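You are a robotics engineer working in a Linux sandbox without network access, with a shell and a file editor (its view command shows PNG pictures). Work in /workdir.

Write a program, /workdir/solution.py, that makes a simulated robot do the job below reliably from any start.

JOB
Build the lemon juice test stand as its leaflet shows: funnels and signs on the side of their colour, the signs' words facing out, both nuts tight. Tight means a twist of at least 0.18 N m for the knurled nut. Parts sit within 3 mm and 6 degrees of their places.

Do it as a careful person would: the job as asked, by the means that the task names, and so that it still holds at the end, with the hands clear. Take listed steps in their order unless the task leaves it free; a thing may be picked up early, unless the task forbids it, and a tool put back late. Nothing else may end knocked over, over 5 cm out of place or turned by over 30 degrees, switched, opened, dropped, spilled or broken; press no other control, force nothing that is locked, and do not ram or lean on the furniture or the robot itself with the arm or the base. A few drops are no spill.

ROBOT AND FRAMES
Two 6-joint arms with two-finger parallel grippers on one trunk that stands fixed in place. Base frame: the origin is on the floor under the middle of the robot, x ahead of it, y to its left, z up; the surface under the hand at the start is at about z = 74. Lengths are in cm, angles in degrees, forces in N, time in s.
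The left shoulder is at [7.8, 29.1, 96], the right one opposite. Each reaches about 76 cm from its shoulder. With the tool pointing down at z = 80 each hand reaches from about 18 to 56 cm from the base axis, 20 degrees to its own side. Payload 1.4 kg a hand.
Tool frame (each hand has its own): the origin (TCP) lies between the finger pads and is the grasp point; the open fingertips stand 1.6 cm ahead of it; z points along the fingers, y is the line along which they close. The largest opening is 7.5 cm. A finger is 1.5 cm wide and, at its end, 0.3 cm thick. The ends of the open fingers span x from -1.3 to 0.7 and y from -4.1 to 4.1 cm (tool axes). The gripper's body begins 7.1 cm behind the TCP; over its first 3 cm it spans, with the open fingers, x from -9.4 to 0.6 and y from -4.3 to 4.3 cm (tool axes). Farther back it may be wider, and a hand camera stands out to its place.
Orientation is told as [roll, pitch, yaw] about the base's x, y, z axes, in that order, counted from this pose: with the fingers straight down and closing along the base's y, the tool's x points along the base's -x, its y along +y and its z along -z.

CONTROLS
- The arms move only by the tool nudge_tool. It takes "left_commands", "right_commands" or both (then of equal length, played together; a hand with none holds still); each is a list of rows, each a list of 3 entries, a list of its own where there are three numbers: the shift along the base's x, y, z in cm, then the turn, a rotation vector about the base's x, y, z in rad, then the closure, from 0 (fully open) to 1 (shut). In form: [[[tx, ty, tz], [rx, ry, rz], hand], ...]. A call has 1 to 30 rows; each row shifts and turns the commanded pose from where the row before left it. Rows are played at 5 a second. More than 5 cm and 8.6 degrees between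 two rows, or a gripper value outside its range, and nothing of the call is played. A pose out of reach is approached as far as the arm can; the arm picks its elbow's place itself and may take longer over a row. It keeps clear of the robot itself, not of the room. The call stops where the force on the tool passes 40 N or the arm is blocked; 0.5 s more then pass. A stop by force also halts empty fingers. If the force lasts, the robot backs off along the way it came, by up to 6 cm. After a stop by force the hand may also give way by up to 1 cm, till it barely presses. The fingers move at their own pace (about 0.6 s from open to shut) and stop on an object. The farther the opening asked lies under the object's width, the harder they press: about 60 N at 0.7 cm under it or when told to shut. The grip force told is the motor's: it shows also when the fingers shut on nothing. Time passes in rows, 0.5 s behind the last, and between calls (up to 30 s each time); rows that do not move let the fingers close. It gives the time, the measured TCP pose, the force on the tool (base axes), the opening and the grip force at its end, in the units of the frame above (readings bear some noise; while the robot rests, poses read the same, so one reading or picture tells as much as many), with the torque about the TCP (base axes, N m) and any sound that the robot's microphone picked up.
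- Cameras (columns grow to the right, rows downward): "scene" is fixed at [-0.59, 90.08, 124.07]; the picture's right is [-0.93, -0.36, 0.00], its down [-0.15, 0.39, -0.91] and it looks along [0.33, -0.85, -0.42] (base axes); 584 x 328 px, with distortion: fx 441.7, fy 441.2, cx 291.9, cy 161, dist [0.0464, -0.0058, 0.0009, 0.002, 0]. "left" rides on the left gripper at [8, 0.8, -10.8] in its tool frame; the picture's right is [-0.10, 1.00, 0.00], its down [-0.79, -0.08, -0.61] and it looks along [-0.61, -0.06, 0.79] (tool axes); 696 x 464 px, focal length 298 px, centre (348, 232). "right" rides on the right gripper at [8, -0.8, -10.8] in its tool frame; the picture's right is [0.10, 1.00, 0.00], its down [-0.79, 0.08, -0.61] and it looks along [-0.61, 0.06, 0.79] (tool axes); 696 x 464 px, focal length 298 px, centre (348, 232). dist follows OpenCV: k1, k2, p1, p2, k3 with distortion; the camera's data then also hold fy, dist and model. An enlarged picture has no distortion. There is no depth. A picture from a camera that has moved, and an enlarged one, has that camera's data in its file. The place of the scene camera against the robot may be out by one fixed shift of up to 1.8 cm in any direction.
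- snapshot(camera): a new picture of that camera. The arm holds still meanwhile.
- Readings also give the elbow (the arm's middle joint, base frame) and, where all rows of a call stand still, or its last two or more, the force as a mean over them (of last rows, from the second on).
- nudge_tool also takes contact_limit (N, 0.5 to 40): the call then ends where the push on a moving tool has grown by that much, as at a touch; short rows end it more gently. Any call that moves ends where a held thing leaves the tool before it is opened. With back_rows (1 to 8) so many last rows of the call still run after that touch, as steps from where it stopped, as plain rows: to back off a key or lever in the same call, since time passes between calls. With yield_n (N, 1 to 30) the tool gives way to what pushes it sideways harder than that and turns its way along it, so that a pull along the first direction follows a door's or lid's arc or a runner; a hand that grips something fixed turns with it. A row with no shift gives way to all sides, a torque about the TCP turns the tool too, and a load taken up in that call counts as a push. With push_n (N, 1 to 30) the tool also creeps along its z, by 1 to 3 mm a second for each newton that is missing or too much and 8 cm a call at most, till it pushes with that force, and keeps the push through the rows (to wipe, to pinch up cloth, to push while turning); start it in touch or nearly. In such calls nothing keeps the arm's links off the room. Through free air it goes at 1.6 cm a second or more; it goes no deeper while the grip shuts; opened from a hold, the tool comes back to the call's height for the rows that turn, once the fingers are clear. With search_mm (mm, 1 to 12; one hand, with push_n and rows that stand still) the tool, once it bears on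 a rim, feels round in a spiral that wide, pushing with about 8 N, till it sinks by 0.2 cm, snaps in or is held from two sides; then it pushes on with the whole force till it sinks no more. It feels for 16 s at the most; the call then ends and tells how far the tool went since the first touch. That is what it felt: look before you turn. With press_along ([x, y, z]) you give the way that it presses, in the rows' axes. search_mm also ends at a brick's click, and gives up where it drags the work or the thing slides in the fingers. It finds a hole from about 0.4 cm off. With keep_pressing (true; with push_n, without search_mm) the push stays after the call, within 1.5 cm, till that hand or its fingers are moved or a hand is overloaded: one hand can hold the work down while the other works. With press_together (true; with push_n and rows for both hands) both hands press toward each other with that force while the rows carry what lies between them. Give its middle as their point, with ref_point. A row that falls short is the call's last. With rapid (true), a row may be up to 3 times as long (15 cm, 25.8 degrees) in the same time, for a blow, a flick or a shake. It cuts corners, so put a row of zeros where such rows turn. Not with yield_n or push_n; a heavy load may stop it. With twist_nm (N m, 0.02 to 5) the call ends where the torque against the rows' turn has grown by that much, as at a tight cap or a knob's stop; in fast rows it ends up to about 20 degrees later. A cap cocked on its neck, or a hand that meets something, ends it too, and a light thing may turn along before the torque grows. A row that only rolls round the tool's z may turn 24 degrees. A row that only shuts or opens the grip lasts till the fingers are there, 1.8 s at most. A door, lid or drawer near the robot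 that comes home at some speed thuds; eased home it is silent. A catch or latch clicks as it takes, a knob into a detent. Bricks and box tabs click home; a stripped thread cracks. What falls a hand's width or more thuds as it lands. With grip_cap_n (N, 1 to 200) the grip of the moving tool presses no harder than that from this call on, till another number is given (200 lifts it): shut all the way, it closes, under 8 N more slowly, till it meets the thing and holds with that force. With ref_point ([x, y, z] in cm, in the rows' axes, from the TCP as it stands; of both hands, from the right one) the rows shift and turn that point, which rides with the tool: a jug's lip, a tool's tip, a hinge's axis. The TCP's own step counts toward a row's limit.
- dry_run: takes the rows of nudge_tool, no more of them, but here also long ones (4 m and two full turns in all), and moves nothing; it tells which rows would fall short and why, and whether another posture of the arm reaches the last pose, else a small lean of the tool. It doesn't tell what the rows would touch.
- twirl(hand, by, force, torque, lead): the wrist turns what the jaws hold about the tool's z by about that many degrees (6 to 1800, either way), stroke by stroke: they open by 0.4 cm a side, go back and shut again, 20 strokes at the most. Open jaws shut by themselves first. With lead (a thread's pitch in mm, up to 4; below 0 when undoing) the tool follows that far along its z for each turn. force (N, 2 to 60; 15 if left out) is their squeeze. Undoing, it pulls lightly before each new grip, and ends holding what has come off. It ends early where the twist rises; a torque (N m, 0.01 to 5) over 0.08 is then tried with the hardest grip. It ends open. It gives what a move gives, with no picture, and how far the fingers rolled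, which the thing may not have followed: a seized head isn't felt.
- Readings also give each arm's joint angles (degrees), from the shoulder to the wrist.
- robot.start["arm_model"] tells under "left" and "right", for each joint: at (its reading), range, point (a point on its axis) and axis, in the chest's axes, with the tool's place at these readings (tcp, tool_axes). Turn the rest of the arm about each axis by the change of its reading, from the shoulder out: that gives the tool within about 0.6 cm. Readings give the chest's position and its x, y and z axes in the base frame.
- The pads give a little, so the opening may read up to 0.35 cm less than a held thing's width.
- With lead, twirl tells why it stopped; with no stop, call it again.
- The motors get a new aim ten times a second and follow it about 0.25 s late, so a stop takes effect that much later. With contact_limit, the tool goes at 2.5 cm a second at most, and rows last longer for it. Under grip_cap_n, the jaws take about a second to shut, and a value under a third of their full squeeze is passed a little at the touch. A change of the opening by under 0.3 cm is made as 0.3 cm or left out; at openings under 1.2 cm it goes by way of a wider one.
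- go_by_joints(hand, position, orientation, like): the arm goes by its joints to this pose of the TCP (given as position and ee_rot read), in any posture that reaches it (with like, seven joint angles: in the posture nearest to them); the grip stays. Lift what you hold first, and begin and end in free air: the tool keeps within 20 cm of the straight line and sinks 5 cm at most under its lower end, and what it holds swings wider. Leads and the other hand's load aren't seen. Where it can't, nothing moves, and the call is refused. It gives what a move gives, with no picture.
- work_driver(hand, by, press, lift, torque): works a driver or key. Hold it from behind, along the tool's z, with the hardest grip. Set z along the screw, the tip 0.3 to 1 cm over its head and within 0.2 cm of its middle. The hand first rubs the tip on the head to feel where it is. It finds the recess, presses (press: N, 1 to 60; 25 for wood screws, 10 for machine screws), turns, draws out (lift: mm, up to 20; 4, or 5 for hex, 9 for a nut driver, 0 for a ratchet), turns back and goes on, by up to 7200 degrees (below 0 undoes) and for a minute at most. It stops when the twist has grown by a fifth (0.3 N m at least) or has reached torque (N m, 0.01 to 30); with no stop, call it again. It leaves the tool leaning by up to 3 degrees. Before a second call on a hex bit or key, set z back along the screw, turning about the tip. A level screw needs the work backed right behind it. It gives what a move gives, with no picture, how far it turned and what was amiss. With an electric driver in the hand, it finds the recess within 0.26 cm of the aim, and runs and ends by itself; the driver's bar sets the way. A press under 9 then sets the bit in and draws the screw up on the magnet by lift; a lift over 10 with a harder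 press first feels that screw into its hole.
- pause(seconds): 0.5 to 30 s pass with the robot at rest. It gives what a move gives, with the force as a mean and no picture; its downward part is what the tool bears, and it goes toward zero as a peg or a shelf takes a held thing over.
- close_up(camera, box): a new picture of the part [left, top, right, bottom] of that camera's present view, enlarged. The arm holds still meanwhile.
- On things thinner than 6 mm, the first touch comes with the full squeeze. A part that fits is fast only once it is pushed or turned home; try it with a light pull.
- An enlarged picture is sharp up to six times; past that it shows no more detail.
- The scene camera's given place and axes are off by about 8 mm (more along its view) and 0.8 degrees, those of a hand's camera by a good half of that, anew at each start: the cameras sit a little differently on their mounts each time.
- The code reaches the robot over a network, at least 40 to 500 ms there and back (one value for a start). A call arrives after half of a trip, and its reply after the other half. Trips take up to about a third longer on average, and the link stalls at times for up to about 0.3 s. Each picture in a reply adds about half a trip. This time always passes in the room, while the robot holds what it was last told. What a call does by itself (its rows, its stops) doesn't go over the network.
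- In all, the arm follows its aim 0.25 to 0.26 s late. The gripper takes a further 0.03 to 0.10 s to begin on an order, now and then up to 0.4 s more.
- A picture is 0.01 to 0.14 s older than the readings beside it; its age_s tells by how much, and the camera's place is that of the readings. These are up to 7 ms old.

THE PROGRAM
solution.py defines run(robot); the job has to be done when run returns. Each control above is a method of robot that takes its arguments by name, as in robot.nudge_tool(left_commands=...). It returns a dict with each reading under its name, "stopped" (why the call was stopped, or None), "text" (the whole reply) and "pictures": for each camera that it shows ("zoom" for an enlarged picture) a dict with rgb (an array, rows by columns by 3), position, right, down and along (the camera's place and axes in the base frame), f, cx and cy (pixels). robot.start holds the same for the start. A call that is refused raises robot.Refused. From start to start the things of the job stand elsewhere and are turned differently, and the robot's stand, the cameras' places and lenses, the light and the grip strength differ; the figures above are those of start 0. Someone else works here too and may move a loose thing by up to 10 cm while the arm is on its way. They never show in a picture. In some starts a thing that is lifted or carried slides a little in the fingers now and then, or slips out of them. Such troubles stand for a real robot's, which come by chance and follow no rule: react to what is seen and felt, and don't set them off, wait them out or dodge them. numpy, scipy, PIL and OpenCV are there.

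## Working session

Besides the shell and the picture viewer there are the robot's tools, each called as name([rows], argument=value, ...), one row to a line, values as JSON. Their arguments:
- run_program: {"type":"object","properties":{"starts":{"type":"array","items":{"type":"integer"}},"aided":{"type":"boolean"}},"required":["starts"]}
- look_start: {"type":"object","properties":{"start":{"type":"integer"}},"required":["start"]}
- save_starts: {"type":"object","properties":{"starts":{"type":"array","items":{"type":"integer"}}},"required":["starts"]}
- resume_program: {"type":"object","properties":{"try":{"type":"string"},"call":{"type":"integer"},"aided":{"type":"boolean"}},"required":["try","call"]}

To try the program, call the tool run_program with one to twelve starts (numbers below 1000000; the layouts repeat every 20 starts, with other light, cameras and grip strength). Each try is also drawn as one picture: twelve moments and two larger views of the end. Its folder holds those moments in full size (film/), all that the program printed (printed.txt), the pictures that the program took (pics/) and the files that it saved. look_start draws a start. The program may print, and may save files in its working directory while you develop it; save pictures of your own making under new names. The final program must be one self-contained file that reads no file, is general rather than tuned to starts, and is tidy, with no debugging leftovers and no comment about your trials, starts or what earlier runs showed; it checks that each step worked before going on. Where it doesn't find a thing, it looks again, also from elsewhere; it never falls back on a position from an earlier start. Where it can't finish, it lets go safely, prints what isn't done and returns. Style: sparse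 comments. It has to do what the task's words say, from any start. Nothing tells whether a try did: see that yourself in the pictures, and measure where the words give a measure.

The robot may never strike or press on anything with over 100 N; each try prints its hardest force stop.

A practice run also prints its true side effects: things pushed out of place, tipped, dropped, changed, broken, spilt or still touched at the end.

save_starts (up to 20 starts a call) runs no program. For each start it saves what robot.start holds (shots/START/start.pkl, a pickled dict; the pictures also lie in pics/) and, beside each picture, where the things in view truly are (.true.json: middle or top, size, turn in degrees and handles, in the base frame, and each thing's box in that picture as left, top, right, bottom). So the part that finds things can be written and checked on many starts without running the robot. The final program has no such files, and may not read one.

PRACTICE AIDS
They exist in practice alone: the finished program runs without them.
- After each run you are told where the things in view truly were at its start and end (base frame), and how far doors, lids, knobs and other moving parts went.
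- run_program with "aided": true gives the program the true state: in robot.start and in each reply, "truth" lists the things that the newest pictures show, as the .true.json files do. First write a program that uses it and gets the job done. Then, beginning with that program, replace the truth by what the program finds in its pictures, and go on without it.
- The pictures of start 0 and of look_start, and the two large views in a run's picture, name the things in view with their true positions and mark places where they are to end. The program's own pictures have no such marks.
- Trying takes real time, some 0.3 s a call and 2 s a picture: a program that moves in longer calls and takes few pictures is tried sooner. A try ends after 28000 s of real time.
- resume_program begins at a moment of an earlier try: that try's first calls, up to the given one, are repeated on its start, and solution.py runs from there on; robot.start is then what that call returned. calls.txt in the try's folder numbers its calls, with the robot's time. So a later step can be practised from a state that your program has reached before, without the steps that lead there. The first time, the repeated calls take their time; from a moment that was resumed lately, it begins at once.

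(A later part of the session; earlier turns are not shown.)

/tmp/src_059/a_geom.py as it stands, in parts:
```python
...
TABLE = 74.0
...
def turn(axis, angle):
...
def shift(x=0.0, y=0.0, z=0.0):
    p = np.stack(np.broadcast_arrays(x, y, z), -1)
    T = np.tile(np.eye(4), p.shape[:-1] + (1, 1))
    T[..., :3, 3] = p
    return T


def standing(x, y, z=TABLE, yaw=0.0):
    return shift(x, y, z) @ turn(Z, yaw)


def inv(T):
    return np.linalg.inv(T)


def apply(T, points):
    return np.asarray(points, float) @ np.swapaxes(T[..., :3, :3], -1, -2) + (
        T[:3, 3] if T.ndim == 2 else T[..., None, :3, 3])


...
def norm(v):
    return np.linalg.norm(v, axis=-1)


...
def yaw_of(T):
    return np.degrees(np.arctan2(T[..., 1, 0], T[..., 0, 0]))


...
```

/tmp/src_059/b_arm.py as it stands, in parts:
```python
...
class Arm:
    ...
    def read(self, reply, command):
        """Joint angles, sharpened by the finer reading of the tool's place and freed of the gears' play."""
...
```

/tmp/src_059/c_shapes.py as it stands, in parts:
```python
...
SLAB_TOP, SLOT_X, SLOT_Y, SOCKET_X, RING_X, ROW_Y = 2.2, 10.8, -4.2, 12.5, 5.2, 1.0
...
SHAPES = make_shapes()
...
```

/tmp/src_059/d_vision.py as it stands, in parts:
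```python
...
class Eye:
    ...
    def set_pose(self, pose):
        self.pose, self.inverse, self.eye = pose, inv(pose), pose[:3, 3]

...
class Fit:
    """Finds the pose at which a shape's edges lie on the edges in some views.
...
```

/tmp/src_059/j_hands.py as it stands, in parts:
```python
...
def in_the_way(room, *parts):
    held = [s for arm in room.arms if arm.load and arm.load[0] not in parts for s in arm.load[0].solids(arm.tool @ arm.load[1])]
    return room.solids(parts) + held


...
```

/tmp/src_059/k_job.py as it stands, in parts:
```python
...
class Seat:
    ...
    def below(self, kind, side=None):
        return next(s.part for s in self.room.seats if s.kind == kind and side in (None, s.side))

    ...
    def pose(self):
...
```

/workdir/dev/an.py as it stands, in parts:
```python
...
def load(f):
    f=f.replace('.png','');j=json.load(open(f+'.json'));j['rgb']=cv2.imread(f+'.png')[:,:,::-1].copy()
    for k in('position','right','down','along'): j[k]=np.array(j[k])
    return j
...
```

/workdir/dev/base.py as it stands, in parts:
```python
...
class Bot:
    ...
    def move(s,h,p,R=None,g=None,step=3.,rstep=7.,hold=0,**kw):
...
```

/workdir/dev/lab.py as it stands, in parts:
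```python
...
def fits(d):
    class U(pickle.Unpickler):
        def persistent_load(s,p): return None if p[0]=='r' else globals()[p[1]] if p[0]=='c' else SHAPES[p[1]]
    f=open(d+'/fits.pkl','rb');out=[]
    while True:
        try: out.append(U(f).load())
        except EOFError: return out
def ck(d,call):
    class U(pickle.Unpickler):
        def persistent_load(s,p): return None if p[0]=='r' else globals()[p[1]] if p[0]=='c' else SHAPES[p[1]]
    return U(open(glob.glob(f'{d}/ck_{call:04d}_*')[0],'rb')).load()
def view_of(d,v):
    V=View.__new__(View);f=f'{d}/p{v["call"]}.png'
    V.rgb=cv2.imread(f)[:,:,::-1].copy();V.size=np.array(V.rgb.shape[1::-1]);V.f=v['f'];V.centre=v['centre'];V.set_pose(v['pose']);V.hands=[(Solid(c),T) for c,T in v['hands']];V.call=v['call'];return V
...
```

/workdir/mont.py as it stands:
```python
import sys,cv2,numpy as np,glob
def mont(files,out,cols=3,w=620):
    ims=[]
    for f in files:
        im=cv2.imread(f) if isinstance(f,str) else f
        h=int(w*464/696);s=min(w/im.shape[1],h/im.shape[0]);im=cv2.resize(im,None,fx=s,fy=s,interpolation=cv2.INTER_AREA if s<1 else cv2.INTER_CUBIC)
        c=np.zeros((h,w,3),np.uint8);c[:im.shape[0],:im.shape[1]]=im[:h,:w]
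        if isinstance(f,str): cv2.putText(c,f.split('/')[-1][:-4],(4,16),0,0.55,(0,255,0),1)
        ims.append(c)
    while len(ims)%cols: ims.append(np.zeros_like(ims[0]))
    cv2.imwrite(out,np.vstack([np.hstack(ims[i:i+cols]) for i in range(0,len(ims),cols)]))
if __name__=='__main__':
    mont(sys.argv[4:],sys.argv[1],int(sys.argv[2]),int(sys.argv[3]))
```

```bash
cd /workdir && sed -n 64,330p src/b_arm.py
```

```text
def nominal_mount(side):
    """The hand camera's pose in its tool frame."""
    T = shift(8.0, 0.77 * side, -10.77)
    axes = [[-0.0972 * side, 0.9953, -0.001], [-0.7866, -0.077 * side, -0.6126], [-0.6098, -0.0596 * side, 0.7903]]
    T[:3, :3] = Rotation.from_matrix(np.transpose(axes)).as_matrix()
    return T


def paces(count, ramp=5):
    """Steps, as shares of the top speed, that ease in and out."""
    k = np.arange(count) + 0.5
    return np.minimum(1, np.minimum(k, count - k) / ramp)


class Arm:
    """One arm: its readings, its calibration and moves that allow for the joints' friction."""

    def __init__(self, robot, name):
        self.robot, self.name = robot, name
        self.side = 1 if name == "left" else -1
        self.mount = nominal_mount(self.side)
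        self.errors = np.zeros(15)
        self.gain, self.bias = np.ones(6), np.zeros(6)
        self.threshold = np.full((2, 6), PULSE_START)
        self.load = self.grasp = self.mate = None
        self.read(robot.start, None)
        self.opening = FULL_OPENING

    def pose_read(self):
        T = shift(*self.reading[0])
        T[:3, :3] = Rotation.from_euler("xyz", self.reading[1], degrees=True).as_matrix()
        return T @ turn(Y, 180)

    def read(self, reply, command):
        """Joint angles, sharpened by the finer reading of the tool's place and freed of the gears' play."""
        j, s = reply[self.name + "_joint angles"], -self.side
        q = np.array([s * j[0], j[1], j[3], j[4], s * (j[5] - 90), s * j[6]])
        self.reading = reply[self.name + "_position"], reply[self.name + "_ee_rot"]
        weight = 1 / np.array([0.012] * 3 + [0.04] * 3)
        A = np.vstack([jacobian(self.side, q) * weight[:, None], np.eye(6) / 0.035])
        b = np.r_[step_to(forward(self.side, q), self.pose_read()) * weight, np.zeros(6)]
        q = q + np.linalg.lstsq(A, b, rcond=None)[0]
        self.command = q if command is None else command
        strain = self.command - q - loading(q)[1]
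        self.q = q - np.r_[np.clip(2 * strain[0], -SWING_PLAY, SWING_PLAY), GEAR_GIVE * strain[1:]]
        self.width = reply[self.name + "_grip_width"]

    def tool_at(self, q, errors=None):
        """errors: six joint offsets, the shift of the arm's foot, six for the camera's mount."""
        errors = self.errors if errors is None else errors
        return shift(*errors[6:9]) @ forward(self.side, q + errors[:6])

    def camera_mount(self, errors=None):
        return moved(self.mount, (self.errors if errors is None else errors)[9:])

    def joints(self, T):
        return inverse(self.side, shift(*-self.errors[6:9]) @ T) - self.errors[:6]

    @property
    def friction(self):
        return self.gain * loading(self.q)[0]

    @property
    def sag(self):
        return self.bias + loading(self.q)[1]

    @property
    def rest(self):
        """A command that strains nothing but keeps the swing joint's play taken up."""
        return self.q + self.sag + np.eye(6)[0] * np.copysign(0.65 * self.friction[0], self.command[0] - self.q[0])

    @property
    def tool(self):
        return self.tool_at(self.q)

    def rows(self, commands):
        commands = np.vstack([self.command, commands])
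        commands[1:] = np.clip(commands[1:], JOINT_LOW, JOINT_HIGH)
        commands[1:, 2] = np.maximum(commands[1:, 2], FOREARM_BEND + 2)
        T = forward(self.side, commands)
        self.command = commands[-1]
        closure = float(np.clip(1 - self.opening / FULL_OPENING, 0, 1))
        return [[d[:3].tolist(), np.radians(d[3:]).tolist(), closure] for d in step_to(T[:-1], T[1:])]

    def send(self, commands, **options):
        return send({self: commands}, **options)

    def with_lead(self, path):
        """Commands that run ahead of each joint by as much as its friction holds it back."""
        commands, last, way = [], self.q.copy(), np.zeros(6)
        lead = self.command - self.q
        way[0] = np.copysign(0.65, lead[0])
        for q in path:
            going = np.abs(q - last) > 0.12
            way = np.where(going, np.sign(q - last), way)
            last = np.where(going, q, last)
            friction, sag = loading(q)
            lead = lead + np.clip(self.bias + sag + way * self.gain * friction - lead, -1.6, 1.6)
            commands.append(q + lead)
        self.way = way
        return np.array(commands)

    def learn(self, travelled):
        clear = np.abs(travelled) > 0.6
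        miss = np.clip(self.command - self.q - self.way * self.friction - self.sag, -0.4, 0.4) * clear
        self.bias[1:] = np.clip(self.bias + 0.15 * miss, -0.4, 0.4)[1:]
        self.gain = np.clip(self.gain + 0.15 * miss * self.way, 0.6, 1.5)

    def timed(self, corners, speed):
        """Rows along a joint path, easing in and out; speed is the top step in cm a row."""
        corners = np.vstack([self.q, corners])
        fine = np.concatenate([np.linspace(a, b, 6)[1:] for a, b in zip(corners[:-1], corners[1:])])
        fine = np.vstack([self.q, fine])
        T = forward(self.side, fine)
        d = step_to(T[:-1], T[1:])
        length = np.maximum.reduce([norm(d[:, :3]), 0.65 * norm(d[:, 3:]), 0.5 * np.abs(np.diff(fine, axis=0)).max(1)])
        s = np.r_[0, np.cumsum(length + 1e-6)]
        calls = int(s[-1] / (25 * speed)) + 1
        count = next(n for n in range(4, 31) if paces(n).sum() * speed * calls >= s[-1])
        t = np.cumsum(np.tile(paces(count), calls))
        t *= s[-1] / t[-1]
        return np.stack([np.interp(t, s, fine[:, j]) for j in range(6)], 1)

    def follow(self, corners, speed=3.2, free=True, **options):
        start = self.q
        for _ in range(2):
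            path = self.timed(corners, speed)
            before = path[max(0, len(path) - 5)] if len(path) > 5 else self.q.copy()
            reply = self.send(self.with_lead(path), **options)
            # Taking up the joints' friction at the start can pass for a blocked arm.
            if "blocked" not in (reply["stopped"] or "") or np.abs(self.q - start).max() > 3:
                break
        if free and not reply["stopped"]:
            self.learn(path[-1] - before)
        return reply

    def straight(self, A, B):
        d = step_to(A, B)
        n = int(max(norm(d[:3]), 0.3 * norm(d[3:])) / 1.0) + 1
        return self.joints(moved(A, np.linspace(0, 1, n + 1)[1:, None] * d))

    def line(self, T, speed=1.2, **options):
        path = self.straight(self.tool, T)
        if not np.isfinite(path).all() or leeway(path[-1]) < -5:
            raise NoWay("a pose is out of reach")
        return self.follow(path, speed, **options)

    def pulse(self, step):
        """Jerks each joint of the wrist just hard enough to slip by its small step."""
        way, before = np.sign(step), self.q.copy()
        rest = np.where(way, self.rest + step / 2, self.command)
        which = (way > 0).astype(int), np.arange(6)
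        self.send([rest, rest + way * self.threshold[which] * self.friction + PULSE_SLOPE * step, rest])
        made = way * (self.q - before)
        short = np.clip(PULSE_SLOPE * (np.abs(step) - made), -0.5, 0.5) + 0.1 * (made < 0.02)
        self.threshold[which] = np.clip(self.threshold[which] + 0.45 * short * np.abs(way), 0.6, 2.4)

    def steps_to(self, goal, point, tolerance, radius):
        """Steps of the shoulder and the wrist that bring a point riding with the tool to the goal."""
        weight = 1 / np.array([tolerance, tolerance, 0.01, 2.0, 2.0, min(3.0, np.degrees(tolerance / radius))])
        J = jacobian(self.side, self.q, point) * weight[:, None]
        miss = step_to(self.tool @ point, goal) * weight
        options = []
        for wrist in itertools.product((0, 1), repeat=3):
            A = J * (0, 1, 0, *wrist)
            step = np.linalg.solve(A.T @ A + 0.01 * np.eye(6), A.T @ miss)
            options.append((norm(miss - A @ step) ** 2 + 1.0 * sum(wrist), step))
        return min(options, key=lambda option: option[0])[1]

    def trim(self, goal, point, tolerance=0.035, tries=7, radius=3.0):
        """Sets the wrist so that the shoulder alone would bring the point to the goal."""
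        self.relax()
        self.threshold += 0.2 * (PULSE_START - self.threshold)
        for _ in range(tries):
            step = self.steps_to(goal, point, tolerance, radius) * [0, 0, 0, 1, 1, 1]
            if not step.any():
                break
            self.pulse(np.clip(step, -0.9, 0.9))
        say('     trim', _, step_to(self.tool @ point, goal)) #dev

    def sink(self, depth, point):
        """Lowers by the shoulder alone; with the other joints at rest, friction can't bend the path."""
        angle = -depth / jacobian(self.side, self.q, point)[2, 1]
        lead = self.q[1] + self.sag[1] + np.sign(angle) * self.friction[1]
        commands = np.tile(self.command, (5, 1))
        commands[:, 1] = lead + angle * np.linspace(0, 1, 5)
        return self.send(commands)

    def settle(self, tool):
        """Takes up what friction has left of the way to a pose."""
        self.trim(tool, np.eye(4), 0.08, 4)
        for _ in range(2):
            if not -0.25 < self.tool[2, 3] - tool[2, 3] < 0.15:
                self.sink(self.tool[2, 3] - tool[2, 3], np.eye(4))
                say('    sank', step_to(self.tool, tool)) #dev

    def bracing(self, force, point, q=None):
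        """How far the joints must be commanded past their place for a point of the tool to exert a force."""
        J = jacobian(self.side, self.q if q is None else q, point)
        return np.degrees(np.degrees(J[:3]).T @ force / 100 / STIFFNESS)

    def wiggle(self, force, point, rows=8, strength=1.3):
        """Presses down while the wrist shakes off its friction."""
        push = self.bracing(np.array([0, 0, -force]), point)
        push[1:3] += np.sign(push[1:3]) * self.friction[1:3]
        k = np.arange(rows)[:, None]
        shake = np.hstack([np.zeros((rows, 3)), np.cos(k * np.pi / 2 + np.array([0, 1, 0.5]) * np.pi / 2)])
        fade = np.minimum(1, (rows - 1 - k) / 2)
        return self.send(self.rest + push * np.minimum(1, (k + 1) / 3) + strength * fade * shake * self.friction)

    def relax(self):
        return self.send([self.rest])

    def reset(self):
        """Commands the pose that the tool has, after the robot has changed the command by itself."""
        place, turned_to = self.reading
        command = inverse(self.side, self.pose_read())
        command = command if np.isfinite(command).all() else self.q
        try:
            self.read(self.robot.go_by_joints(hand=self.name, position=place, orientation=turned_to), command)
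        except self.robot.Refused:
            self.command = command

    def grip(self, opening, force=None):
        self.opening = opening
        return self.send([self.command], **({} if force is None else {"grip_cap_n": force}))


def send(commands, **options):
    """Plays joint commands on one arm or both; a stop leaves each arm commanded where it stands."""
    arms, count = list(commands), max(len(c) for c in commands.values())
    paths = np.array([np.vstack([arm.command, c, np.tile(c[-1], (count - len(c), 1))]) for arm, c in commands.items()])
    tools = forward(1, paths)
    steps = step_to(tools[:, :-1], tools[:, 1:])
    pieces = np.maximum(norm(steps[..., :3]) / 4.7, norm(steps[..., 3:]) / 8.2).max(0).astype(int) + 1
    paths = np.concatenate([np.linspace(paths[:, i], paths[:, i + 1], n + 1, axis=1)[:, 1:] for i, n in enumerate(pieces)], 1)
    for start in range(0, paths.shape[1], 30):
        rows = {arm.name + "_commands": arm.rows(path[start:start + 30]) for arm, path in zip(arms, paths)}
        reply = arms[0].robot.nudge_tool(**rows, **options)
        for arm in (arms[0], arms[0].mate):
            arm.read(reply, None if reply["stopped"] else arm.command)
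        short = "out of reach" in reply["text"]
        if short or reply["stopped"]:
            say('   RESET', [t for t in reply['text'].split('\n') if 'out of reach' in t]) #dev
            for arm in (arms[0], arms[0].mate) if reply["stopped"] else arms:
                arm.reset()
        for arm in (arms[0], arms[0].mate):
            if arm.load and ("left the tool" in (reply["stopped"] or "") or arm.width < 0.3 * arm.grasp.width):
                part, held = arm.load
                part.pose, arm.load = arm.tool @ held, None
                say('    DROP', part.name, part.pose[:3, 3]); truth(part.kind) #dev
                raise Astray(f"the {part.name} has slipped out")
        if short or reply["stopped"]:
            break
    return reply
```

```bash
cd /workdir && cat dev/q7.py | cut -c1-220; python3 dev/q7.py 56 2>&1 | tail -40 | cut -c1-200; grep -h -A14 "CENTRE" runs/056_start181/say.txt | cut -c1-210 | tail -24; sed -n 95,140p src/c_shapes.py
```

```text
exec(open('/workdir/dev/lab.py').read())
for d in sys.argv[1:]:
    room,V,slab=bench(d);s=int(d.split('start')[1]);TP=true_parts(s,slab);out=[]
    def say(*a):
        if 'cand' in a[0]:
            e=min(norm(p.pose[:2,3]-a[-1]) for p in TP if p.name==a[1]);out.append((a[1],e<2,a[2],a[3],a[4]))
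    t=time.time();f,ok=take_stock(room,slab,V)
    bad=[(p.name,p.pose[:2,3]) for p in room.parts if p.kind!='rack' and min(norm(p.pose[:2,3]-o.pose[:2,3]) for o in TP if o.name==p.name)>1.3]
    print(d,ok,bad,round(time.time()-t))
    print('  true ',' '.join(f'{n[:4]} {a:.2f}/{b:.2f}' for n,e,a,b,c in out if e));print('  false',' '.join(f'{n[:4]} {a:.2f}/{b:.2f}' for n,e,a,b,c in out if not e and a>.2))
Traceback (most recent call last):
  File "/workdir/dev/q7.py", line 3, in <module>
    room,V,slab=bench(d);s=int(d.split('start')[1]);TP=true_parts(s,slab);out=[]
                ~~~~~^^^
  File "<string>", line 118, in bench
FileNotFoundError: [Errno 2] No such file or directory: '56/log.pkl'
1592.9 772 cone [('pick', 'right', 28, [ 29.28, -43.39])), ('seat', 'right', 28, [46.05,  0.65]))]
    see cone 0.81 0.76 126 [ 0.14 -0.13  0.01 -0.56  0.49  0.06]
    came [-0.16 -0.05 -0.06  0.07  0.52  0.1 ]
     trim 2 [-0.    0.   -0.03  0.21  0.07  0.28]
    width 4.65
    held cone 0.85 0.77 114 [ 0.05 -0.06  0.07  0.86 -0.27 -0.15] 
    held cone 0.84 0.72 114 [ 0.    0.   -0.    0.02  0.05 -0.01] 
1612.8 782 cone [('seat', 'right', 28, [46.05,  0.65]))]
--
    CENTRE [ 0.17  0.17 -4.95] [ -1.58 -12.53   8.77] [ 0.03 -0.05  6.  ] 802
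    TRUE [('marble slab', [44.3, -4.1, 75.1], -87.0, 0), ('funnel bridge', [45.3, -4.1, 87.0], -87.0, 0), ('reamer cone', [45.8, -9.3, 92.7], -88.0, 0), ('reamer cone', [44.9, 1.0, 92.8], 93.0, 2)]
    see cone 0.83 0.74 77 [ 0.05 -0.04  0.06  0.19  0.44 -0.18]
    see cone 0.83 0.74 77 [ 0.05 -0.06 -0.14  0.22  0.43 -0.18]
    result [  0.02  -0.11  -0.06   1.44  -1.84 179.81] True
    TRUE [('reamer cone', [45.8, -9.3, 92.7], -88.0, 0), ('reamer cone', [44.8, 0.9, 92.7], 93.0, 0)]
CK 806 cone-1 1666.7 1036 78
    see red funnel 0.72 0.66 45 [ 0.07  0.05 -0.07  0.06  0.01 -0.04]
    see red funnel 0.66 0.56 50 [-0.   -0.11 -0.04 -0.05  0.06 -0.76]
    see red funnel 0.77 0.67 66 [-0.06 -0.09  0.1  -0.04 -0.18 -1.33]
    TURN red funnel [-0.04 -0.76 -1.33] 3.1
    see blue funnel 0.78 0.62 46 [-0.1  -0.09 -0.15  0.06 -0.02 -0.42]
    see blue funnel 0.71 0.69 50 [-0.16 -0.29 -0.15  0.1   0.1  -0.27]
    see blue funnel 0.79 0.6 50 [-0.07 -0.37 -0.14  0.05 -0.03 -0.37]
    TURN blue funnel [-0.43 -0.27 -0.38] 0.3
    sign = Shape(
        [Solid(plate)], [], np.vstack([grid((-2.4, -1.2, 0, 1.2, 2.4), [0], (1.5, 4.3)), grid((-2.5, 2.5), [0], (2.4, 3.4))]),
        period=360, creases=creases(plate, 0.19))
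    post = Shape(
        [block((-0.9, 0.9), (-0.9, 0.9), (0, POST_WOOD)), drum((0.3, POST_WOOD), (0.3, 13.85), (0.2, POST_TOP))],
        [uprights(0.895, 0.895, 0.1, POST_WOOD, 16), frame(0.895, 0.895, POST_WOOD, (4, 4)), frame(0.9, 0.9, 0.1, (5, 5)),
         circle(0.2, POST_TOP + 0.02, 8)],
        grid([0], [0], np.linspace(3.5, 11, 10)), [(0.293, POST_WOOD, 0.293, 13.85)], 90)
    glass = Shape(
        [drum((1.87, 0), (2.2, 7.6))],
        [circle(2.2, 7.6, 40), circle(1.95, 7.6, 30), circle(1.87, 0, 36)]
        + [circle(1.87 + 0.043 * z, z, 12) for z in (1.6, 2.64, 3.68, 4.72)],
        np.vstack([ring(1.2, z, 5) for z in (1.2, 3, 5, 6.8)]), [(1.87, 0, 2.2, 7.6)])
    nut = Shape(
        [drum((0.9, 0), (0.9, 0.4)), drum((1.22, 0.4), (1.22, NUT_TOP))],
        [circle(1.21, NUT_TOP, 36), circle(0.341, NUT_TOP, 20), circle(1.24, 0.39, 36), circle(0.341, 0, 20), circle(0.91, 0, 26)],
        np.vstack([ring(0.8, NUT_TOP, 8), ring(0.6, 0.5, 4)]), [(1.24, 0.4, 1.24, NUT_TOP)])
    funnel = Shape(
        [drum((1.83, 0), (1.83, 2.34)), drum((1.83, 2.34), (4.25, 4.19), (4.25, FUNNEL_TOP)),
         block((-0.7, 0.7), (-6.1, -4.1), (4.34, 5.33))],
        [circle(4.25, FUNNEL_TOP, 56), circle(3.935, FUNNEL_TOP, 40), circle(4.25, 4.19, 40), circle(1.83, 0, 32),
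         frame(0.697, 0.95, 5.33, (4, 6), 0, -5.15), frame(0.697, 0.95, 4.34, (4, 6), 0, -5.15),
         uprights(0.697, 0, 4.34, 5.33, 2, 0, -6.1)],
        ring(3.4, 5.0, 14), [(1.83, 0, 1.83, 2.34), (1.83, 2.34, 4.25, 4.19)], 360)
    sieve = Shape(
        [drum((3.4, 0), (3.8, 1)), drum((4.3, 1.0), (4.3, 1.3)), block((-0.66, 0.66), (-0.66, 0.66), (1, 3.0))],
        [circle(4.3, 1.3, 56), circle(3.54, 1.3, 40), circle(4.3, 1.0, 30), frame(0.503, 0.503, 3.2, (4, 4)),
         frame(0.664, 0.664, 3.0, (3, 3)), uprights(0.664, 0.664, 1.3, 3.0, 6)],
        np.vstack([ring(3.9, 1.3, 12), ring(1.8, 0.5, 6)]), period=90)
    ribs = np.stack([ring(r, z, 12) for r, z in CONE_RIB], 1)
    socket = Shape([block((-2, 2), (-2, 2), (0, 1))], [frame(0.69, 0.69, 0, (8, 8))], None)
    cone = Shape(
        [Solid(np.vstack([*ribs, ring(2.4, 0, 24)]))],
        [circle(2.395, 0, 72)] + [edge(a, b, 2 if a[2] < 3 else 1, 0.25) for rib in ribs for a, b in zip(rib, rib[1:])],
        np.vstack([ring(1.6, 1, 6), ring(1.3, 3, 6), ring(0.3, 4.6, 2)]), period=90)
    rack = Shape(
        [block((-8.5, 8.5), (-5, 5), (0, 2.4))], [frame(8.5, 5, 2.4, (20, 12)), frame(8.5, 5, 0, (20, 12))],
        grid([0], [0], [2.4]), period=360)
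    board = [on_leaflet(y, up) for y, up in ((-21, 0), (21, 0), (21, 29.7), (-21, 29.7))]
    leaflet = Shape(
        [Solid(board + [(x, y, 0) for x in (0, 17) for y in (-21, 21)])],
        [edge(board[i - 1], board[i], 30, 0.03) for i in range(4)], None, period=360)
    return dict(leaflet=leaflet, slab=slab, bridge=bridge, sign=sign, post=post, glass=glass, nut=nut,
                funnel=funnel, sieve=sieve, cone=cone, socket=socket, rack=rack)
```

```bash
cd /workdir && sed -n 31,200p dev/lab.py | grep -n "^def " ; grep -n "def load_fits" -A22 dev/lab.py | cut -c1-220; grep -n "def fits" -A22 dev/lab.py | cut -c1-220; grep -n "^class Fit" -A75 src/d_vision.py; grep -n "def look(" -A26 src/e_room.py
```

```text
3:def true_parts(i,slab=None,T=None):
14:def fits(d):
21:def ck(d,call):
25:def view_of(d,v):
28:def refit(d,F,**k): return Fit(SHAPES[F['kind']],F['guess'],k.pop('spread',F['spread']),[view_of(d,v) for v in F['views']],[(Solid(c),T) for c,T in F['others']],**k)
29:def show(d,calls,out='v/a.png',cols=3,w=620):
45:def dims(make,p0,recs,sig=.1,iters=5,widths=(.2,.15,.1,.07,.05),loose=1.):
68:def recs(kind,runs,least=.3):
70:def show_dims(S,D,idx,cols=3):
72:def motion_log(d,room=None):
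86:def bench(d):
44:def fits(d):
45-    class U(pickle.Unpickler):
46-        def persistent_load(s,p): return None if p[0]=='r' else globals()[p[1]] if p[0]=='c' else SHAPES[p[1]]
47-    f=open(d+'/fits.pkl','rb');out=[]
48-    while True:
49-        try: out.append(U(f).load())
50-        except EOFError: return out
51-def ck(d,call):
52-    class U(pickle.Unpickler):
53-        def persistent_load(s,p): return None if p[0]=='r' else globals()[p[1]] if p[0]=='c' else SHAPES[p[1]]
54-    return U(open(glob.glob(f'{d}/ck_{call:04d}_*')[0],'rb')).load()
55-def view_of(d,v):
56-    V=View.__new__(View);f=f'{d}/p{v["call"]}.png'
57-    V.rgb=cv2.imread(f)[:,:,::-1].copy();V.size=np.array(V.rgb.shape[1::-1]);V.f=v['f'];V.centre=v['centre'];V.set_pose(v['pose']);V.hands=[(Solid(c),T) for c,T in v['hands']];V.call=v['call'];return V
58-def refit(d,F,**k): return Fit(SHAPES[F['kind']],F['guess'],k.pop('spread',F['spread']),[view_of(d,v) for v in F['views']],[(Solid(c),T) for c,T in F['others']],**k)
59-def show(d,calls,out='v/a.png',cols=3,w=620):
60-    """pictures with the visible edge samples of all fits made on them"""
61-    FS=fits(d);ims=[]
62-    for c in calls:
63-        im=None
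64-        for F in FS:
65-            for v in F['views']:
66-                if v['call']!=c: continue
52:class Fit:
53-    """Finds the pose at which a shape's edges lie on the edges in some views.
54-
55-    The pose may depart from the guess by spread @ z, with z of unit variance.
56-    """
57-
58-    def __init__(self, shape, guess, spread, views, others=(), search=True):
59-        self.shape, self.guess, self.views = shape, guess, views
60-        self.spread = np.diag(spread) if np.ndim(spread) == 1 else spread
61-        self.blockers = [list(others) + v.hands for v in views]
62-        self.images = [v.smooth() for v in views]
63-        starts = [(np.zeros(6), 2)] + [(z, 0) for z in (self.search() if search else [])]
64-        self.worth, self.match, self.weakest, self.z, self.count = max(
65-            (self.refine(*start) for start in starts), key=lambda fit: fit[0] - 0.003 * fit[3] @ fit[3])
66-        self.pose = self.pose_at(self.z)
67-        self.good = self.match > 0.47 and self.weakest > 0.25 and self.count > 15
68-
69-    def pose_at(self, z):
70-        return moved(self.guess, z @ self.spread.T)
71-
72-    def samples(self, T):
73-        """For each view, the visible edge samples in the shape's frame."""
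74-        found = []
75-        for view, blockers in zip(self.views, self.blockers):
76-            eye = apply(inv(T), view.eye)
77-            E = self.shape.outline(eye)
78-            for solid in self.shape.solids:
79-                E = E[~solid.hides(eye, E[:, :3], -0.04)]
80-            P = apply(T, E[:, :3])
81-            found.append(E[view.inside(view.project(P), 5) & view.sees(P, blockers, -0.1)])
82-        return found
83-
84-    @staticmethod
85-    def across(view, T, E):
86-        u = view.project(apply(T, E[:, :3]))
87-        t = view.project(apply(T, E[:, :3] + 0.01 * E[:, 3:])) - u
88-        t /= norm(t)[..., None] + 1e-12
89-        return u, t[..., ::-1] * [1, -1]
90-
91-    def search(self):
92-        rng = np.random.default_rng(0)
93-        sets = [(v, E[::len(E) // 70 + 1]) for v, E in zip(self.views, self.samples(self.guess)) if len(E) > 8]
94-        if not sets:
95-            return []
96-        maps = [self.edge_maps(v) for v, _ in sets]
97-        zs = np.vstack([np.zeros(6), rng.normal(size=(2500, 6)) * 1.15])
98-        for blur, keep in ((2.6, 40), (1.6, 12), (0.9, 1)):
99-            poses, score = self.pose_at(zs), 0
100-            for (view, E), (zoom, layers) in zip(sets, maps):
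101-                u, n = self.across(view, poses, E)
102-                layer = np.round(np.arctan2(n[..., 1], n[..., 0]) * 8 / np.pi).astype(int) % 8
103-                soft = cv2.GaussianBlur(cv2.dilate(layers, np.ones((3, 3)), iterations=int(blur)), (0, 0), blur)
104-                pixel = np.clip(np.round((u + 0.5) * zoom - 0.5), 0, np.array(soft.shape[1::-1]) - 1).astype(int)
105-                score = score + soft[pixel[..., 1], pixel[..., 0], layer].sum(1)
106-            score = score / sum(len(E) for _, E in sets) - 0.003 * (zs ** 2).sum(1)
107-            best = zs[np.argsort(-score)[:keep]]
108-            jitter = min(0.4, 0.09 * blur / np.abs(self.spread[:3]).max())
109-            zs = np.vstack([best, best[rng.integers(keep, size=1200)] + rng.normal(size=(1200, 6)) * jitter])
110-        return best
111-
112-    def edge_maps(self, view):
113-        zoom = min(1.0, 10 / view.scale(self.guess[:3, 3]))
114-        image = cv2.resize(view.smooth(), None, fx=zoom, fy=zoom, interpolation=cv2.INTER_AREA)
115-        gy, gx = np.gradient(np.log(image + 15), axis=(0, 1))
116-        xx, xy, yy = (gx * gx).sum(-1), (gx * gy).sum(-1), (gy * gy).sum(-1)
117-        strength, way = np.sqrt(xx + yy), np.arctan2(2 * xy, xx - yy)
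118-        facing = np.maximum(np.cos(way[..., None] - np.arange(8, dtype=np.float32) * np.float32(np.pi / 4)), 0)
119-        return zoom, (strength ** 2 / (strength ** 2 + 0.06 ** 2))[..., None] * facing
120-
121-    def nearest_edges(self, image, u, n, reach):
122-        s = np.arange(-reach - 1, reach + 1.01, 0.5)
123-        along = n[:, ::-1] * [1, -1]
124-        line = sum(sample(image, (u + k * along)[:, None] + s[:, None] * n[:, None]) for k in (-2, -0.7, 0.7, 2)) / 4
125-        step = norm(line[:, 2:] - line[:, :-2])
126-        contrast = step / (norm(line[:, 1:-1]) + 25)
127-        s, rows = s[1:-1], np.arange(len(u))
123:    def look(self, arm, points=None):
124-        """A picture; with points, an enlarged one of the region they span."""
125-        hands = [s for a in self.arms for s in hand_solids(a.tool, a.width)]
126-        box = None
127-        if points is not None:
128-            seen = apply(inv(arm.tool @ arm.camera_mount()), points)
129-            uv = seen[:, :2] / np.maximum(seen[:, 2:], 1) * 298 + [348, 232]
130-            half = np.clip((np.ptp(uv, axis=0) / [1.5, 1]).max() / 2 + 12, 42, 232) * np.array([1.5, 1])
131-            middle = np.clip((uv.min(0) + uv.max(0)) / 2, half, [696, 464] - half)
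132-            if half[1] < 200:
133-                box = [int(round(v)) for v in (*(middle - half), *(middle + half))]
134-        if box is None:
135-            return View(self.robot.snapshot(camera=arm.name)["pictures"][arm.name], arm, hands)
136-        return View(self.robot.close_up(camera=arm.name, box=box)["pictures"]["zoom"], arm, hands)
137-
138-    def viewpoints(self, arm, point, distances, count=1500, tilts=(-8, 48), partner=False):
139-        """Free postures whose camera has the point in the clear upper part of its picture."""
140-        rng = np.random.default_rng(0)
141-        bearing = np.degrees(np.arctan2(point[1] - 30 * arm.side, point[0] - 6))
142-        R = pointing(bearing + rng.uniform(-65, 65, count), rng.uniform(*tilts, count))
143-        R = R @ turn(X, rng.uniform(-15, 15, count))
144-        ray = turn(Y, rng.uniform(-14, 14, count)) @ turn(X, rng.uniform(17, 25, count))
145-        seen = (R @ arm.camera_mount() @ ray @ shift(z=rng.uniform(*distances, count)))[:, :3, 3]
146-        q = arm.joints(shift(*(point - seen).T) @ R)
147-        q = q[(leeway(q) > 3) & (np.abs(q[:, 0]) < 85) & (q[:, 1] > -40)]
148-        return q[self.clearance(arm, q, arm.opening, arm.load, partner=partner) > TRAVEL_GAP] if len(q) else q
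149-
```

```bash
cd /workdir && cat > dev/o1.py <<'E'
# stack offsets measured in the final views against truth
exec(open('/workdir/dev/lab.py').read())
import multiprocessing as mp
say=lambda *a:None
def job(d):
    last=sorted(glob.glob(d+'/ck_*'))[-1]
    if 'cone-1' not in last: return []
    c=int(last.split('ck_')[1][:4]);room=ck(d,c)
    for p in room.parts: p.shape=SHAPES[p.kind]
    V={v['call']:v for F in fits(d) for v in F['views'] if v['call']>c}
    views=[view_of(d,v) for k,v in sorted(V.items())][:3]
    L=pickle.load(open(d+'/log.pkl','rb'));tr={}
    for l in L[c:]:
        for t in (l and l[2].get('truth')) or []: tr[t['name'],round(t['centre'][1]/4)]=t
    tr=list(tr.values());S=[t for t in tr if 'slab' in t['name']]
    if not S: return []
    nuts=[t['centre'][:2] for t in tr if 'post' in t['name'] and 'holder' not in t['name']]
    slabT=standing(*S[0]['centre'][:2],TABLE,S[0]['yaw']);out=[]
    slab=room.parts[0]
    for seat in [s for s in room.seats if s.kind=='cone']:
        nom=np.array([RING_X*seat.side,ROW_Y]);n3=apply(slabT,np.r_[nom,0])[:2]
        T=[min((np.array(t['centre'][:2])-n3 for t in tr if k in t['name']),key=norm) for k in('sieve','cone')]
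        row=dict(d=d,true=np.mean(T,0),trueC=T[1],m=[])
        for v in views:
            fs=Fit(slab.shape,slab.pose,[.4,.4,.4,.8,.8,.8],[v],in_the_way(room,slab))
            b=seat.below('bridge');move=fs.pose@inv(slab.pose)
            fb=Fit(b.shape,move@b.pose,[.15,.15,.05,.1,.1,.5],[v],in_the_way(room,b))
            fb2=Fit(b.shape,b.pose,[.4,.4,.4,.6,.6,.6],[v],in_the_way(room,b))
            r=[]
            for ref,fit in ((fs.pose,fs),(fb2.pose@inv(shift(0,ROW_Y,b.pose[2,3]-slab.pose[2,3])@turn(Z,180*(abs(yaw_of(inv(slab.pose)@b.pose))>90))),fb2)):
                e=[]
                for p,z in ((seat.support,89.6),(seat.part,90.1)):
                    g=ref@shift(*nom,z-TABLE)@turn(Z,yaw_of(inv(slab.pose)@p.pose))
                    f=Fit(p.shape,g,[.25,.25,.01,.2,.2,4],[v],in_the_way(room,p));e.append(np.r_[(f.pose[:2,3]-g[:2,3]),f.match,f.pose[2,3]-g[2,3]])
                r.append((fit.match,fit.count,e))
            row['m'].append((r,norm(v.eye-seat.part.pose[:3,3])))
        out.append(row)
    return out
D=[d for a in sys.argv[1:] for d in sorted(glob.glob(f'/workdir/runs/{int(a):03d}_start*'))]
with mp.get_context('fork').Pool() as pool: R=sum(pool.map(job,D,1),[])
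pickle.dump(R,open('/tmp/o1.pkl','wb'))
E
export OMP_NUM_THREADS=1 OPENBLAS_NUM_THREADS=1; time python3 dev/o1.py 52 56 57; cat > dev/o2.py <<'E'
import pickle,numpy as np
np.set_printoptions(precision=2,suppress=True,linewidth=200)
R=[r for r in pickle.load(open('/tmp/o1.pkl','rb')) if r['m']];print(len(R),np.mean([len(r['m']) for r in R]),np.mean([m[1] for r in R for m in r['m']]))
T=10*np.array([r['true'] for r in R]);print('true mean/std',T.mean(0),T.std(0))
for i,ref in enumerate(('slab','bridge')):
    print(ref,'match',np.mean([m[0][i][0] for r in R for m in r['m']]).round(2))
    for j,p in enumerate(('sieve','cone')):
        one=np.array([10*m[0][i][2][j][:2]-10*r['true'] for r in R for m in r['m']])
        M=10*np.array([np.median([m[0][i][2][j][:2] for m in r['m']],0) for r in R])
        print('  ',p,'single',one.mean(0),one.std(0),'median',(M-T).mean(0),(M-T).std(0),'match',np.mean([m[0][i][2][j][2] for r in R for m in r['m']]).round(2))
E
python3 dev/o2.py
```

```text
50 3.0 31.292578984831586
true mean/std [0.47 0.49] [1.02 1.3 ]
slab match 0.91
   sieve single [-0.29 -0.05] [0.91 0.89] median [-0.36  0.04] [0.8  0.51] match 0.82
   cone single [-1.37 -0.02] [1.08 1.42] median [-1.39  0.1 ] [0.92 0.56] match 0.75
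bridge match 0.84
   sieve single [-0.77  0.13] [1.12 1.17] median [-0.75  0.1 ] [1.04 1.03] match 0.82
   cone single [-1.64  0.22] [1.43 1.37] median [-1.6   0.18] [1.29 1.2 ] match 0.75
real	1m4.547s
user	1m54.304s
sys	0m7.883s
```

```bash
cd /workdir && for d in runs/056_start*; do echo $d; grep -hE -B1 "CENTRE|centred|result" $d/say.txt | grep -E "CENTRE|centred|base bridge|result.*(179|89|-89|90|0\.)" | awk '/CENTRE/{f=1} f{print} /result/{f=0}' | sed 's/  */ /g; s/\] \[.*\] \([0-9]*\)$/] \1/' | cut -c1-70 | tr '\n' ';'; echo; done; python3 - <<'E'
import pickle,numpy as np
np.set_printoptions(precision=1,suppress=True,linewidth=200)
R=[r for r in pickle.load(open('/tmp/o1.pkl','rb')) if r['m']]
for r in R:
    m=10*np.median([m[0][0][2][0][:2] for m in r['m']],0)+[.35,0]
    if np.hypot(*m)>2.1 or np.hypot(*r['trueC'])>.26: print(r['d'][-12:],m,round(np.hypot(*m),1),10*r['true'],10*r['trueC'])
E
```

```text
runs/056_start176
 CENTRE [ 0.32 -0.36 -5.04] 820; centred [-0.02 -0. -0.05 -0.99 -0.41 0.47]; base bridge 0.91 0.78 57 [-0.01 -0.06 -0.02 0.15 0.15 0.22]; CENTRE [ 0.05 -0.06 -5.02] 829; result [ 0.27 -0.24 0.01 0.31 -0.45 -89.36] True; CENTRE [-0.05 -0.15 -4.83] 867; centred [-0.01 0.01 0.02 -0.45 0.17 -0.16]; base bridge 0.9 0.81 79 [ 0.02 0. -0.02 0.04 -0.04 0.05]; CENTRE [-0. 0. -4.83] 874; result [-0.05 -0.08 0.02 0.25 0.14 -0.05] True;
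runs/056_start177
 CENTRE [ 0.03 -0.16 -4.93] 1147; centred [-0.03 0.05 0.05 -0.24 -0.05 -0.12]; base bridge 0.8 0.47 71 [-0. 0.01 -0.02 0.04 0.01 0.01]; CENTRE [ 0.04 -0.06 -4.94] 1154; result [-0.03 0.01 0.03 -0.25 -0.24 89.77] True; CENTRE [-0.05 0.18 -4.82] 1186; centred [-0.02 -0.02 0.08 0.45 0.14 0.33]; base bridge 0.87 0.64 41 [-0.06 0.03 -0.04 0.02 -0.02 0.05]; CENTRE [-0.05 0.05 -4.89] 1193; result [-0.11 0.05 -0.03 -0.31 -0.27 90.55] True;
runs/056_start178
 CENTRE [-0.12 -0.06 -4.89] 790; centred [-0.01 0.06 0.01 -0.09 0.17 0.11]; base bridge 0.81 0.42 84 [-0.02 -0.01 -0.04 0.04 -0.05 0.05]; CENTRE [-0.01 -0.07 -4.91] 799; result [-0.05 0.08 0. -0.15 0.01 0.31] True; CENTRE [-0.18 -0.11 -4.99] 834; result [ 0.13 0.05 0.03 -0.46 -0.61 89.56] True;
runs/056_start179
 CENTRE [ 0.22 -0.31 -4.85] 964; centred [-0.01 0.03 0.11 -0.82 -0.34 -0.35]; base bridge 0.91 0.71 33 [ 0.01 -0.15 -0.06 -0.02 0.03 -0.1 ]; CENTRE [-0. -0.15 -4.96] 974; centred [ 0.03 0.1 0.2 -0.51 0. -0.21]; result [ 0.14 -0.21 -0.08 0.62 0.19 -0.84] True; CENTRE [ 0.27 -0.25 -4.93] 1044; centred [-0.02 -0.01 0.02 -0.51 -0.41 -0.3 ]; base bridge 0.88 0.65 86 [ 0.04 0.01 -0.03 -0.06 0.07 -0.04]; CENTRE [ 0.06 0.01 -4.93] 1051; result [ 0.3 -0.11 0.03 0.19 0.44 -0.29] True;
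runs/056_start180
 CENTRE [ 0.05 0.02 -4.75] 780; result [ -0.07 -0.03 -0.04 -0.96 0.53 -90.19] True; CENTRE [ 0.19 0.05 -4.96] 815; centred [-0.05 0.02 0.45 0.37 -0.71 -0.09]; base bridge 0.86 0.68 30 [ 0.04 0.1 -0. -0.09 0.02 -0.05]; CENTRE [ 0.11 0.1 -5.12] 827; centred [-0.06 0.01 0.1 0.42 -0.43 0.05]; result [ 0.14 -0.05 0.02 -0.19 -0.99 89.89] True;
runs/056_start181
 CENTRE [-0.13 0.01 -4.91] 759; centred [-0.01 -0.02 0.01 0.05 0.3 0.03]; base bridge 0.79 0.66 75 [-0.03 -0.01 0. -0.05 -0.07 -0.03]; CENTRE [-0.07 0.03 -4.9 ] 767; result [-0.04 -0.09 -0. -0.08 -0.23 0.03] True; CENTRE [ 0.17 0.17 -4.95] 802; result [ 0.02 -0.11 -0.06 1.44 -1.84 179.81] True;
runs/056_start182
 CENTRE [-0.01 -0.04 -5.06] 873; result [-0.03 0.11 0.04 0.78 -0.3 -0.02] True; CENTRE [-0.14 -0.01 -4.9 ] 907; centred [ 0.01 -0.03 0.01 -0.04 0.19 -0.1 ]; base bridge 0.86 0.71 73 [-0.04 -0.05 -0.06 0.02 0.1 -0.03]; CENTRE [-0.08 -0.02 -4.98] 914; result [-0.1 0.08 0.01 0.38 -0.1 0.1 ] True;
runs/056_start183
 CENTRE [ 0.01 0.06 -4.94] 967; result [ 0.04 -0.04 0.04 -0.28 -0.32 89.9 ] True; CENTRE [-0.09 0.17 -4.95] 1002; centred [-0.06 -0.03 -0.03 0.38 0.37 0. ]; base bridge 0.91 0.62 79 [-0.03 0.23 -0.07 -0.11 -0.44 -0.24]; CENTRE [ 0.06 0.3 -4.98] 1014; centred [ 0.01 -0.2 0.06 0.32 -0.17 0.14]; result [-0.3 0.03 0.02 -0.05 -0.64 -0.64] True;
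052_start159 [0.8 2. ] 2.1 [0.5 1.4] [0.5 1.9]
052_start159 [0.4 2.1] 2.1 [1.1 1.3] [1.6 1.3]
056_start178 [2.4 2.5] 3.5 [0.9 2.2] [0.9 2.2]
056_start178 [2.  2.9] 3.5 [1.1 2.2] [1.1 2.2]
056_start180 [-0.1  2.1] 2.1 [-0.9  2. ] [-0.9  2. ]
056_start180 [0.6 2.4] 2.5 [-0.2  1.9] [0.3 1.9]
056_start181 [-2.5 -1.8] 3.1 [-2.3 -2. ] [-2.3 -2.5]
056_start183 [0.5 2.5] 2.6 [-0.1  3.1] [-0.1  3.1]
057_start187 [-1.2  2.1] 2.5 [-1.1  2.1] [-1.1  2.6]
057_start187 [-0.1  2.6] 2.6 [-0.2  2.2] [-0.2  2.2]
057_start188 [2.7 0.5] 2.8 [1.7 0.9] [1.7 0.9]
057_start190 [2.9 0.8] 3.0 [ 2.  -0.2] [ 2.5 -0.2]
057_start191 [0.2 2.4] 2.4 [-2.2  2.1] [-2.2  2.1]
057_start197 [-2.2 -0.7] 2.3 [-0.4 -0.3] [-0.4 -0.3]
057_start203 [1.8 0.4] 1.9 [2.2 1. ] [2.7 1. ]
```

```bash
cd /workdir && cat > dev/o3.py <<'E'
exec(open('/workdir/dev/lab.py').read())
import multiprocessing as mp
say=lambda *a:None
def job(d):
    last=sorted(glob.glob(d+'/ck_*'))[-1]
    if 'cone-1' not in last: return []
    c=int(last.split('ck_')[1][:4]);room=ck(d,c)
    for p in room.parts: p.shape=SHAPES[p.kind]
    V={v['call']:v for F in fits(d) for v in F['views'] if v['call']>c}
    views=[view_of(d,v) for k,v in sorted(V.items())][:3]
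    L=pickle.load(open(d+'/log.pkl','rb'));tr={}
    for l in L[c:]:
        for t in (l and l[2].get('truth')) or []: tr[t['name'],round(t['centre'][1]/4)]=t
    tr=list(tr.values());S=[t for t in tr if 'slab' in t['name']]
    if not S: return []
    slabT=standing(*S[0]['centre'][:2],TABLE,S[0]['yaw']);out=[]
    slab=room.parts[0];ms=[]
    for v in views:
        fs=Fit(slab.shape,slab.pose,[.4,.4,.4,.8,.8,.8],[v],in_the_way(room,slab));ms.append((fs.match,fs.weakest,fs.count))
        v.set_pose(slab.pose@inv(fs.pose)@v.pose)
    for seat in [s for s in room.seats if s.kind=='cone']:
        nom=np.array([RING_X*seat.side,ROW_Y]);n3=apply(slabT,np.r_[nom,0])[:2]
        T=[min((np.array(t['centre'][:2])-n3 for t in tr if k in t['name']),key=norm) for k in('sieve','cone')]
        row=dict(d=d,true=np.mean(T,0),trueS=T[0],trueC=T[1],slab=ms,m={})
        for p,z in ((seat.below('funnel',seat.side),85.2),(seat.support,89.6),(seat.part,90.1)):
            for sz in (.01,.15):
                g=slab.pose@shift(*nom,z-TABLE)@turn(Z,yaw_of(inv(slab.pose)@p.pose))
                f=Fit(p.shape,g,[.25,.25,sz,.2,.2,4],views,in_the_way(room,p));row['m'][p.kind,sz]=np.r_[10*(f.pose[:3,3]-g[:3,3]),f.match]
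        out.append(row)
    return out
D=[d for a in sys.argv[1:] for d in sorted(glob.glob(f'/workdir/runs/{int(a):03d}_start*'))]
with mp.get_context('fork').Pool() as pool: R=sum(pool.map(job,D,1),[])
pickle.dump(R,open('/tmp/o3.pkl','wb'))
T=10*np.array([r['true'] for r in R])
for k in R[0]['m']:
    M=np.array([r['m'][k] for r in R]);print(k,'err',(M[:,:2]-T).mean(0),(M[:,:2]-T).std(0),'z',M[:,2].mean().round(2),M[:,2].std().round(2),'match',M[:,3].mean().round(2),M[:,3].min().round(2))
print(np.array([r['slab'] for r in R]).reshape(-1,3).min(0))
E
export OMP_NUM_THREADS=1 OPENBLAS_NUM_THREADS=1; time python3 dev/o3.py 52 56 57; grep -n "^SLAB_TOP\|FUNNEL_TOP *[,=]\|POST_TOP *[,=]" src/c_shapes.py | head -4
```

```text
('funnel', 0.01) err [ 0.24 -0.14] [0.92 0.86] z -0.03 0.02 match 0.62 0.47
('funnel', 0.15) err [ 0.86 -0.11] [0.88 0.89] z -0.98 0.61 match 0.66 0.47
('sieve', 0.01) err [-0.15  0.  ] [0.76 0.58] z -0.07 0.02 match 0.72 0.51
('sieve', 0.15) err [ 0.51 -0.  ] [0.74 0.63] z -0.87 0.41 match 0.76 0.58
('cone', 0.01) err [0.79 0.16] [0.73 0.63] z -0.05 0.02 match 0.62 0.44
('cone', 0.15) err [1.12 0.1 ] [0.78 0.69] z -1.45 0.52 match 0.69 0.49
[ 0.85  0.75 32.  ]
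71:SLAB_TOP, SLOT_X, SLOT_Y, SOCKET_X, RING_X, ROW_Y = 2.2, 10.8, -4.2, 12.5, 5.2, 1.0
72:POST_WOOD, POST_TOP, BRIDGE_TOP, FUNNEL_TOP, NUT_TOP = 11.8, 14.0, 1.2, 5.4, 1.6
115:        [circle(4.25, FUNNEL_TOP, 56), circle(3.935, FUNNEL_TOP, 40), circle(4.25, 4.19, 40), circle(1.83, 0, 32),
real	0m55.975s
user	1m42.231s
sys	0m4.155s
```

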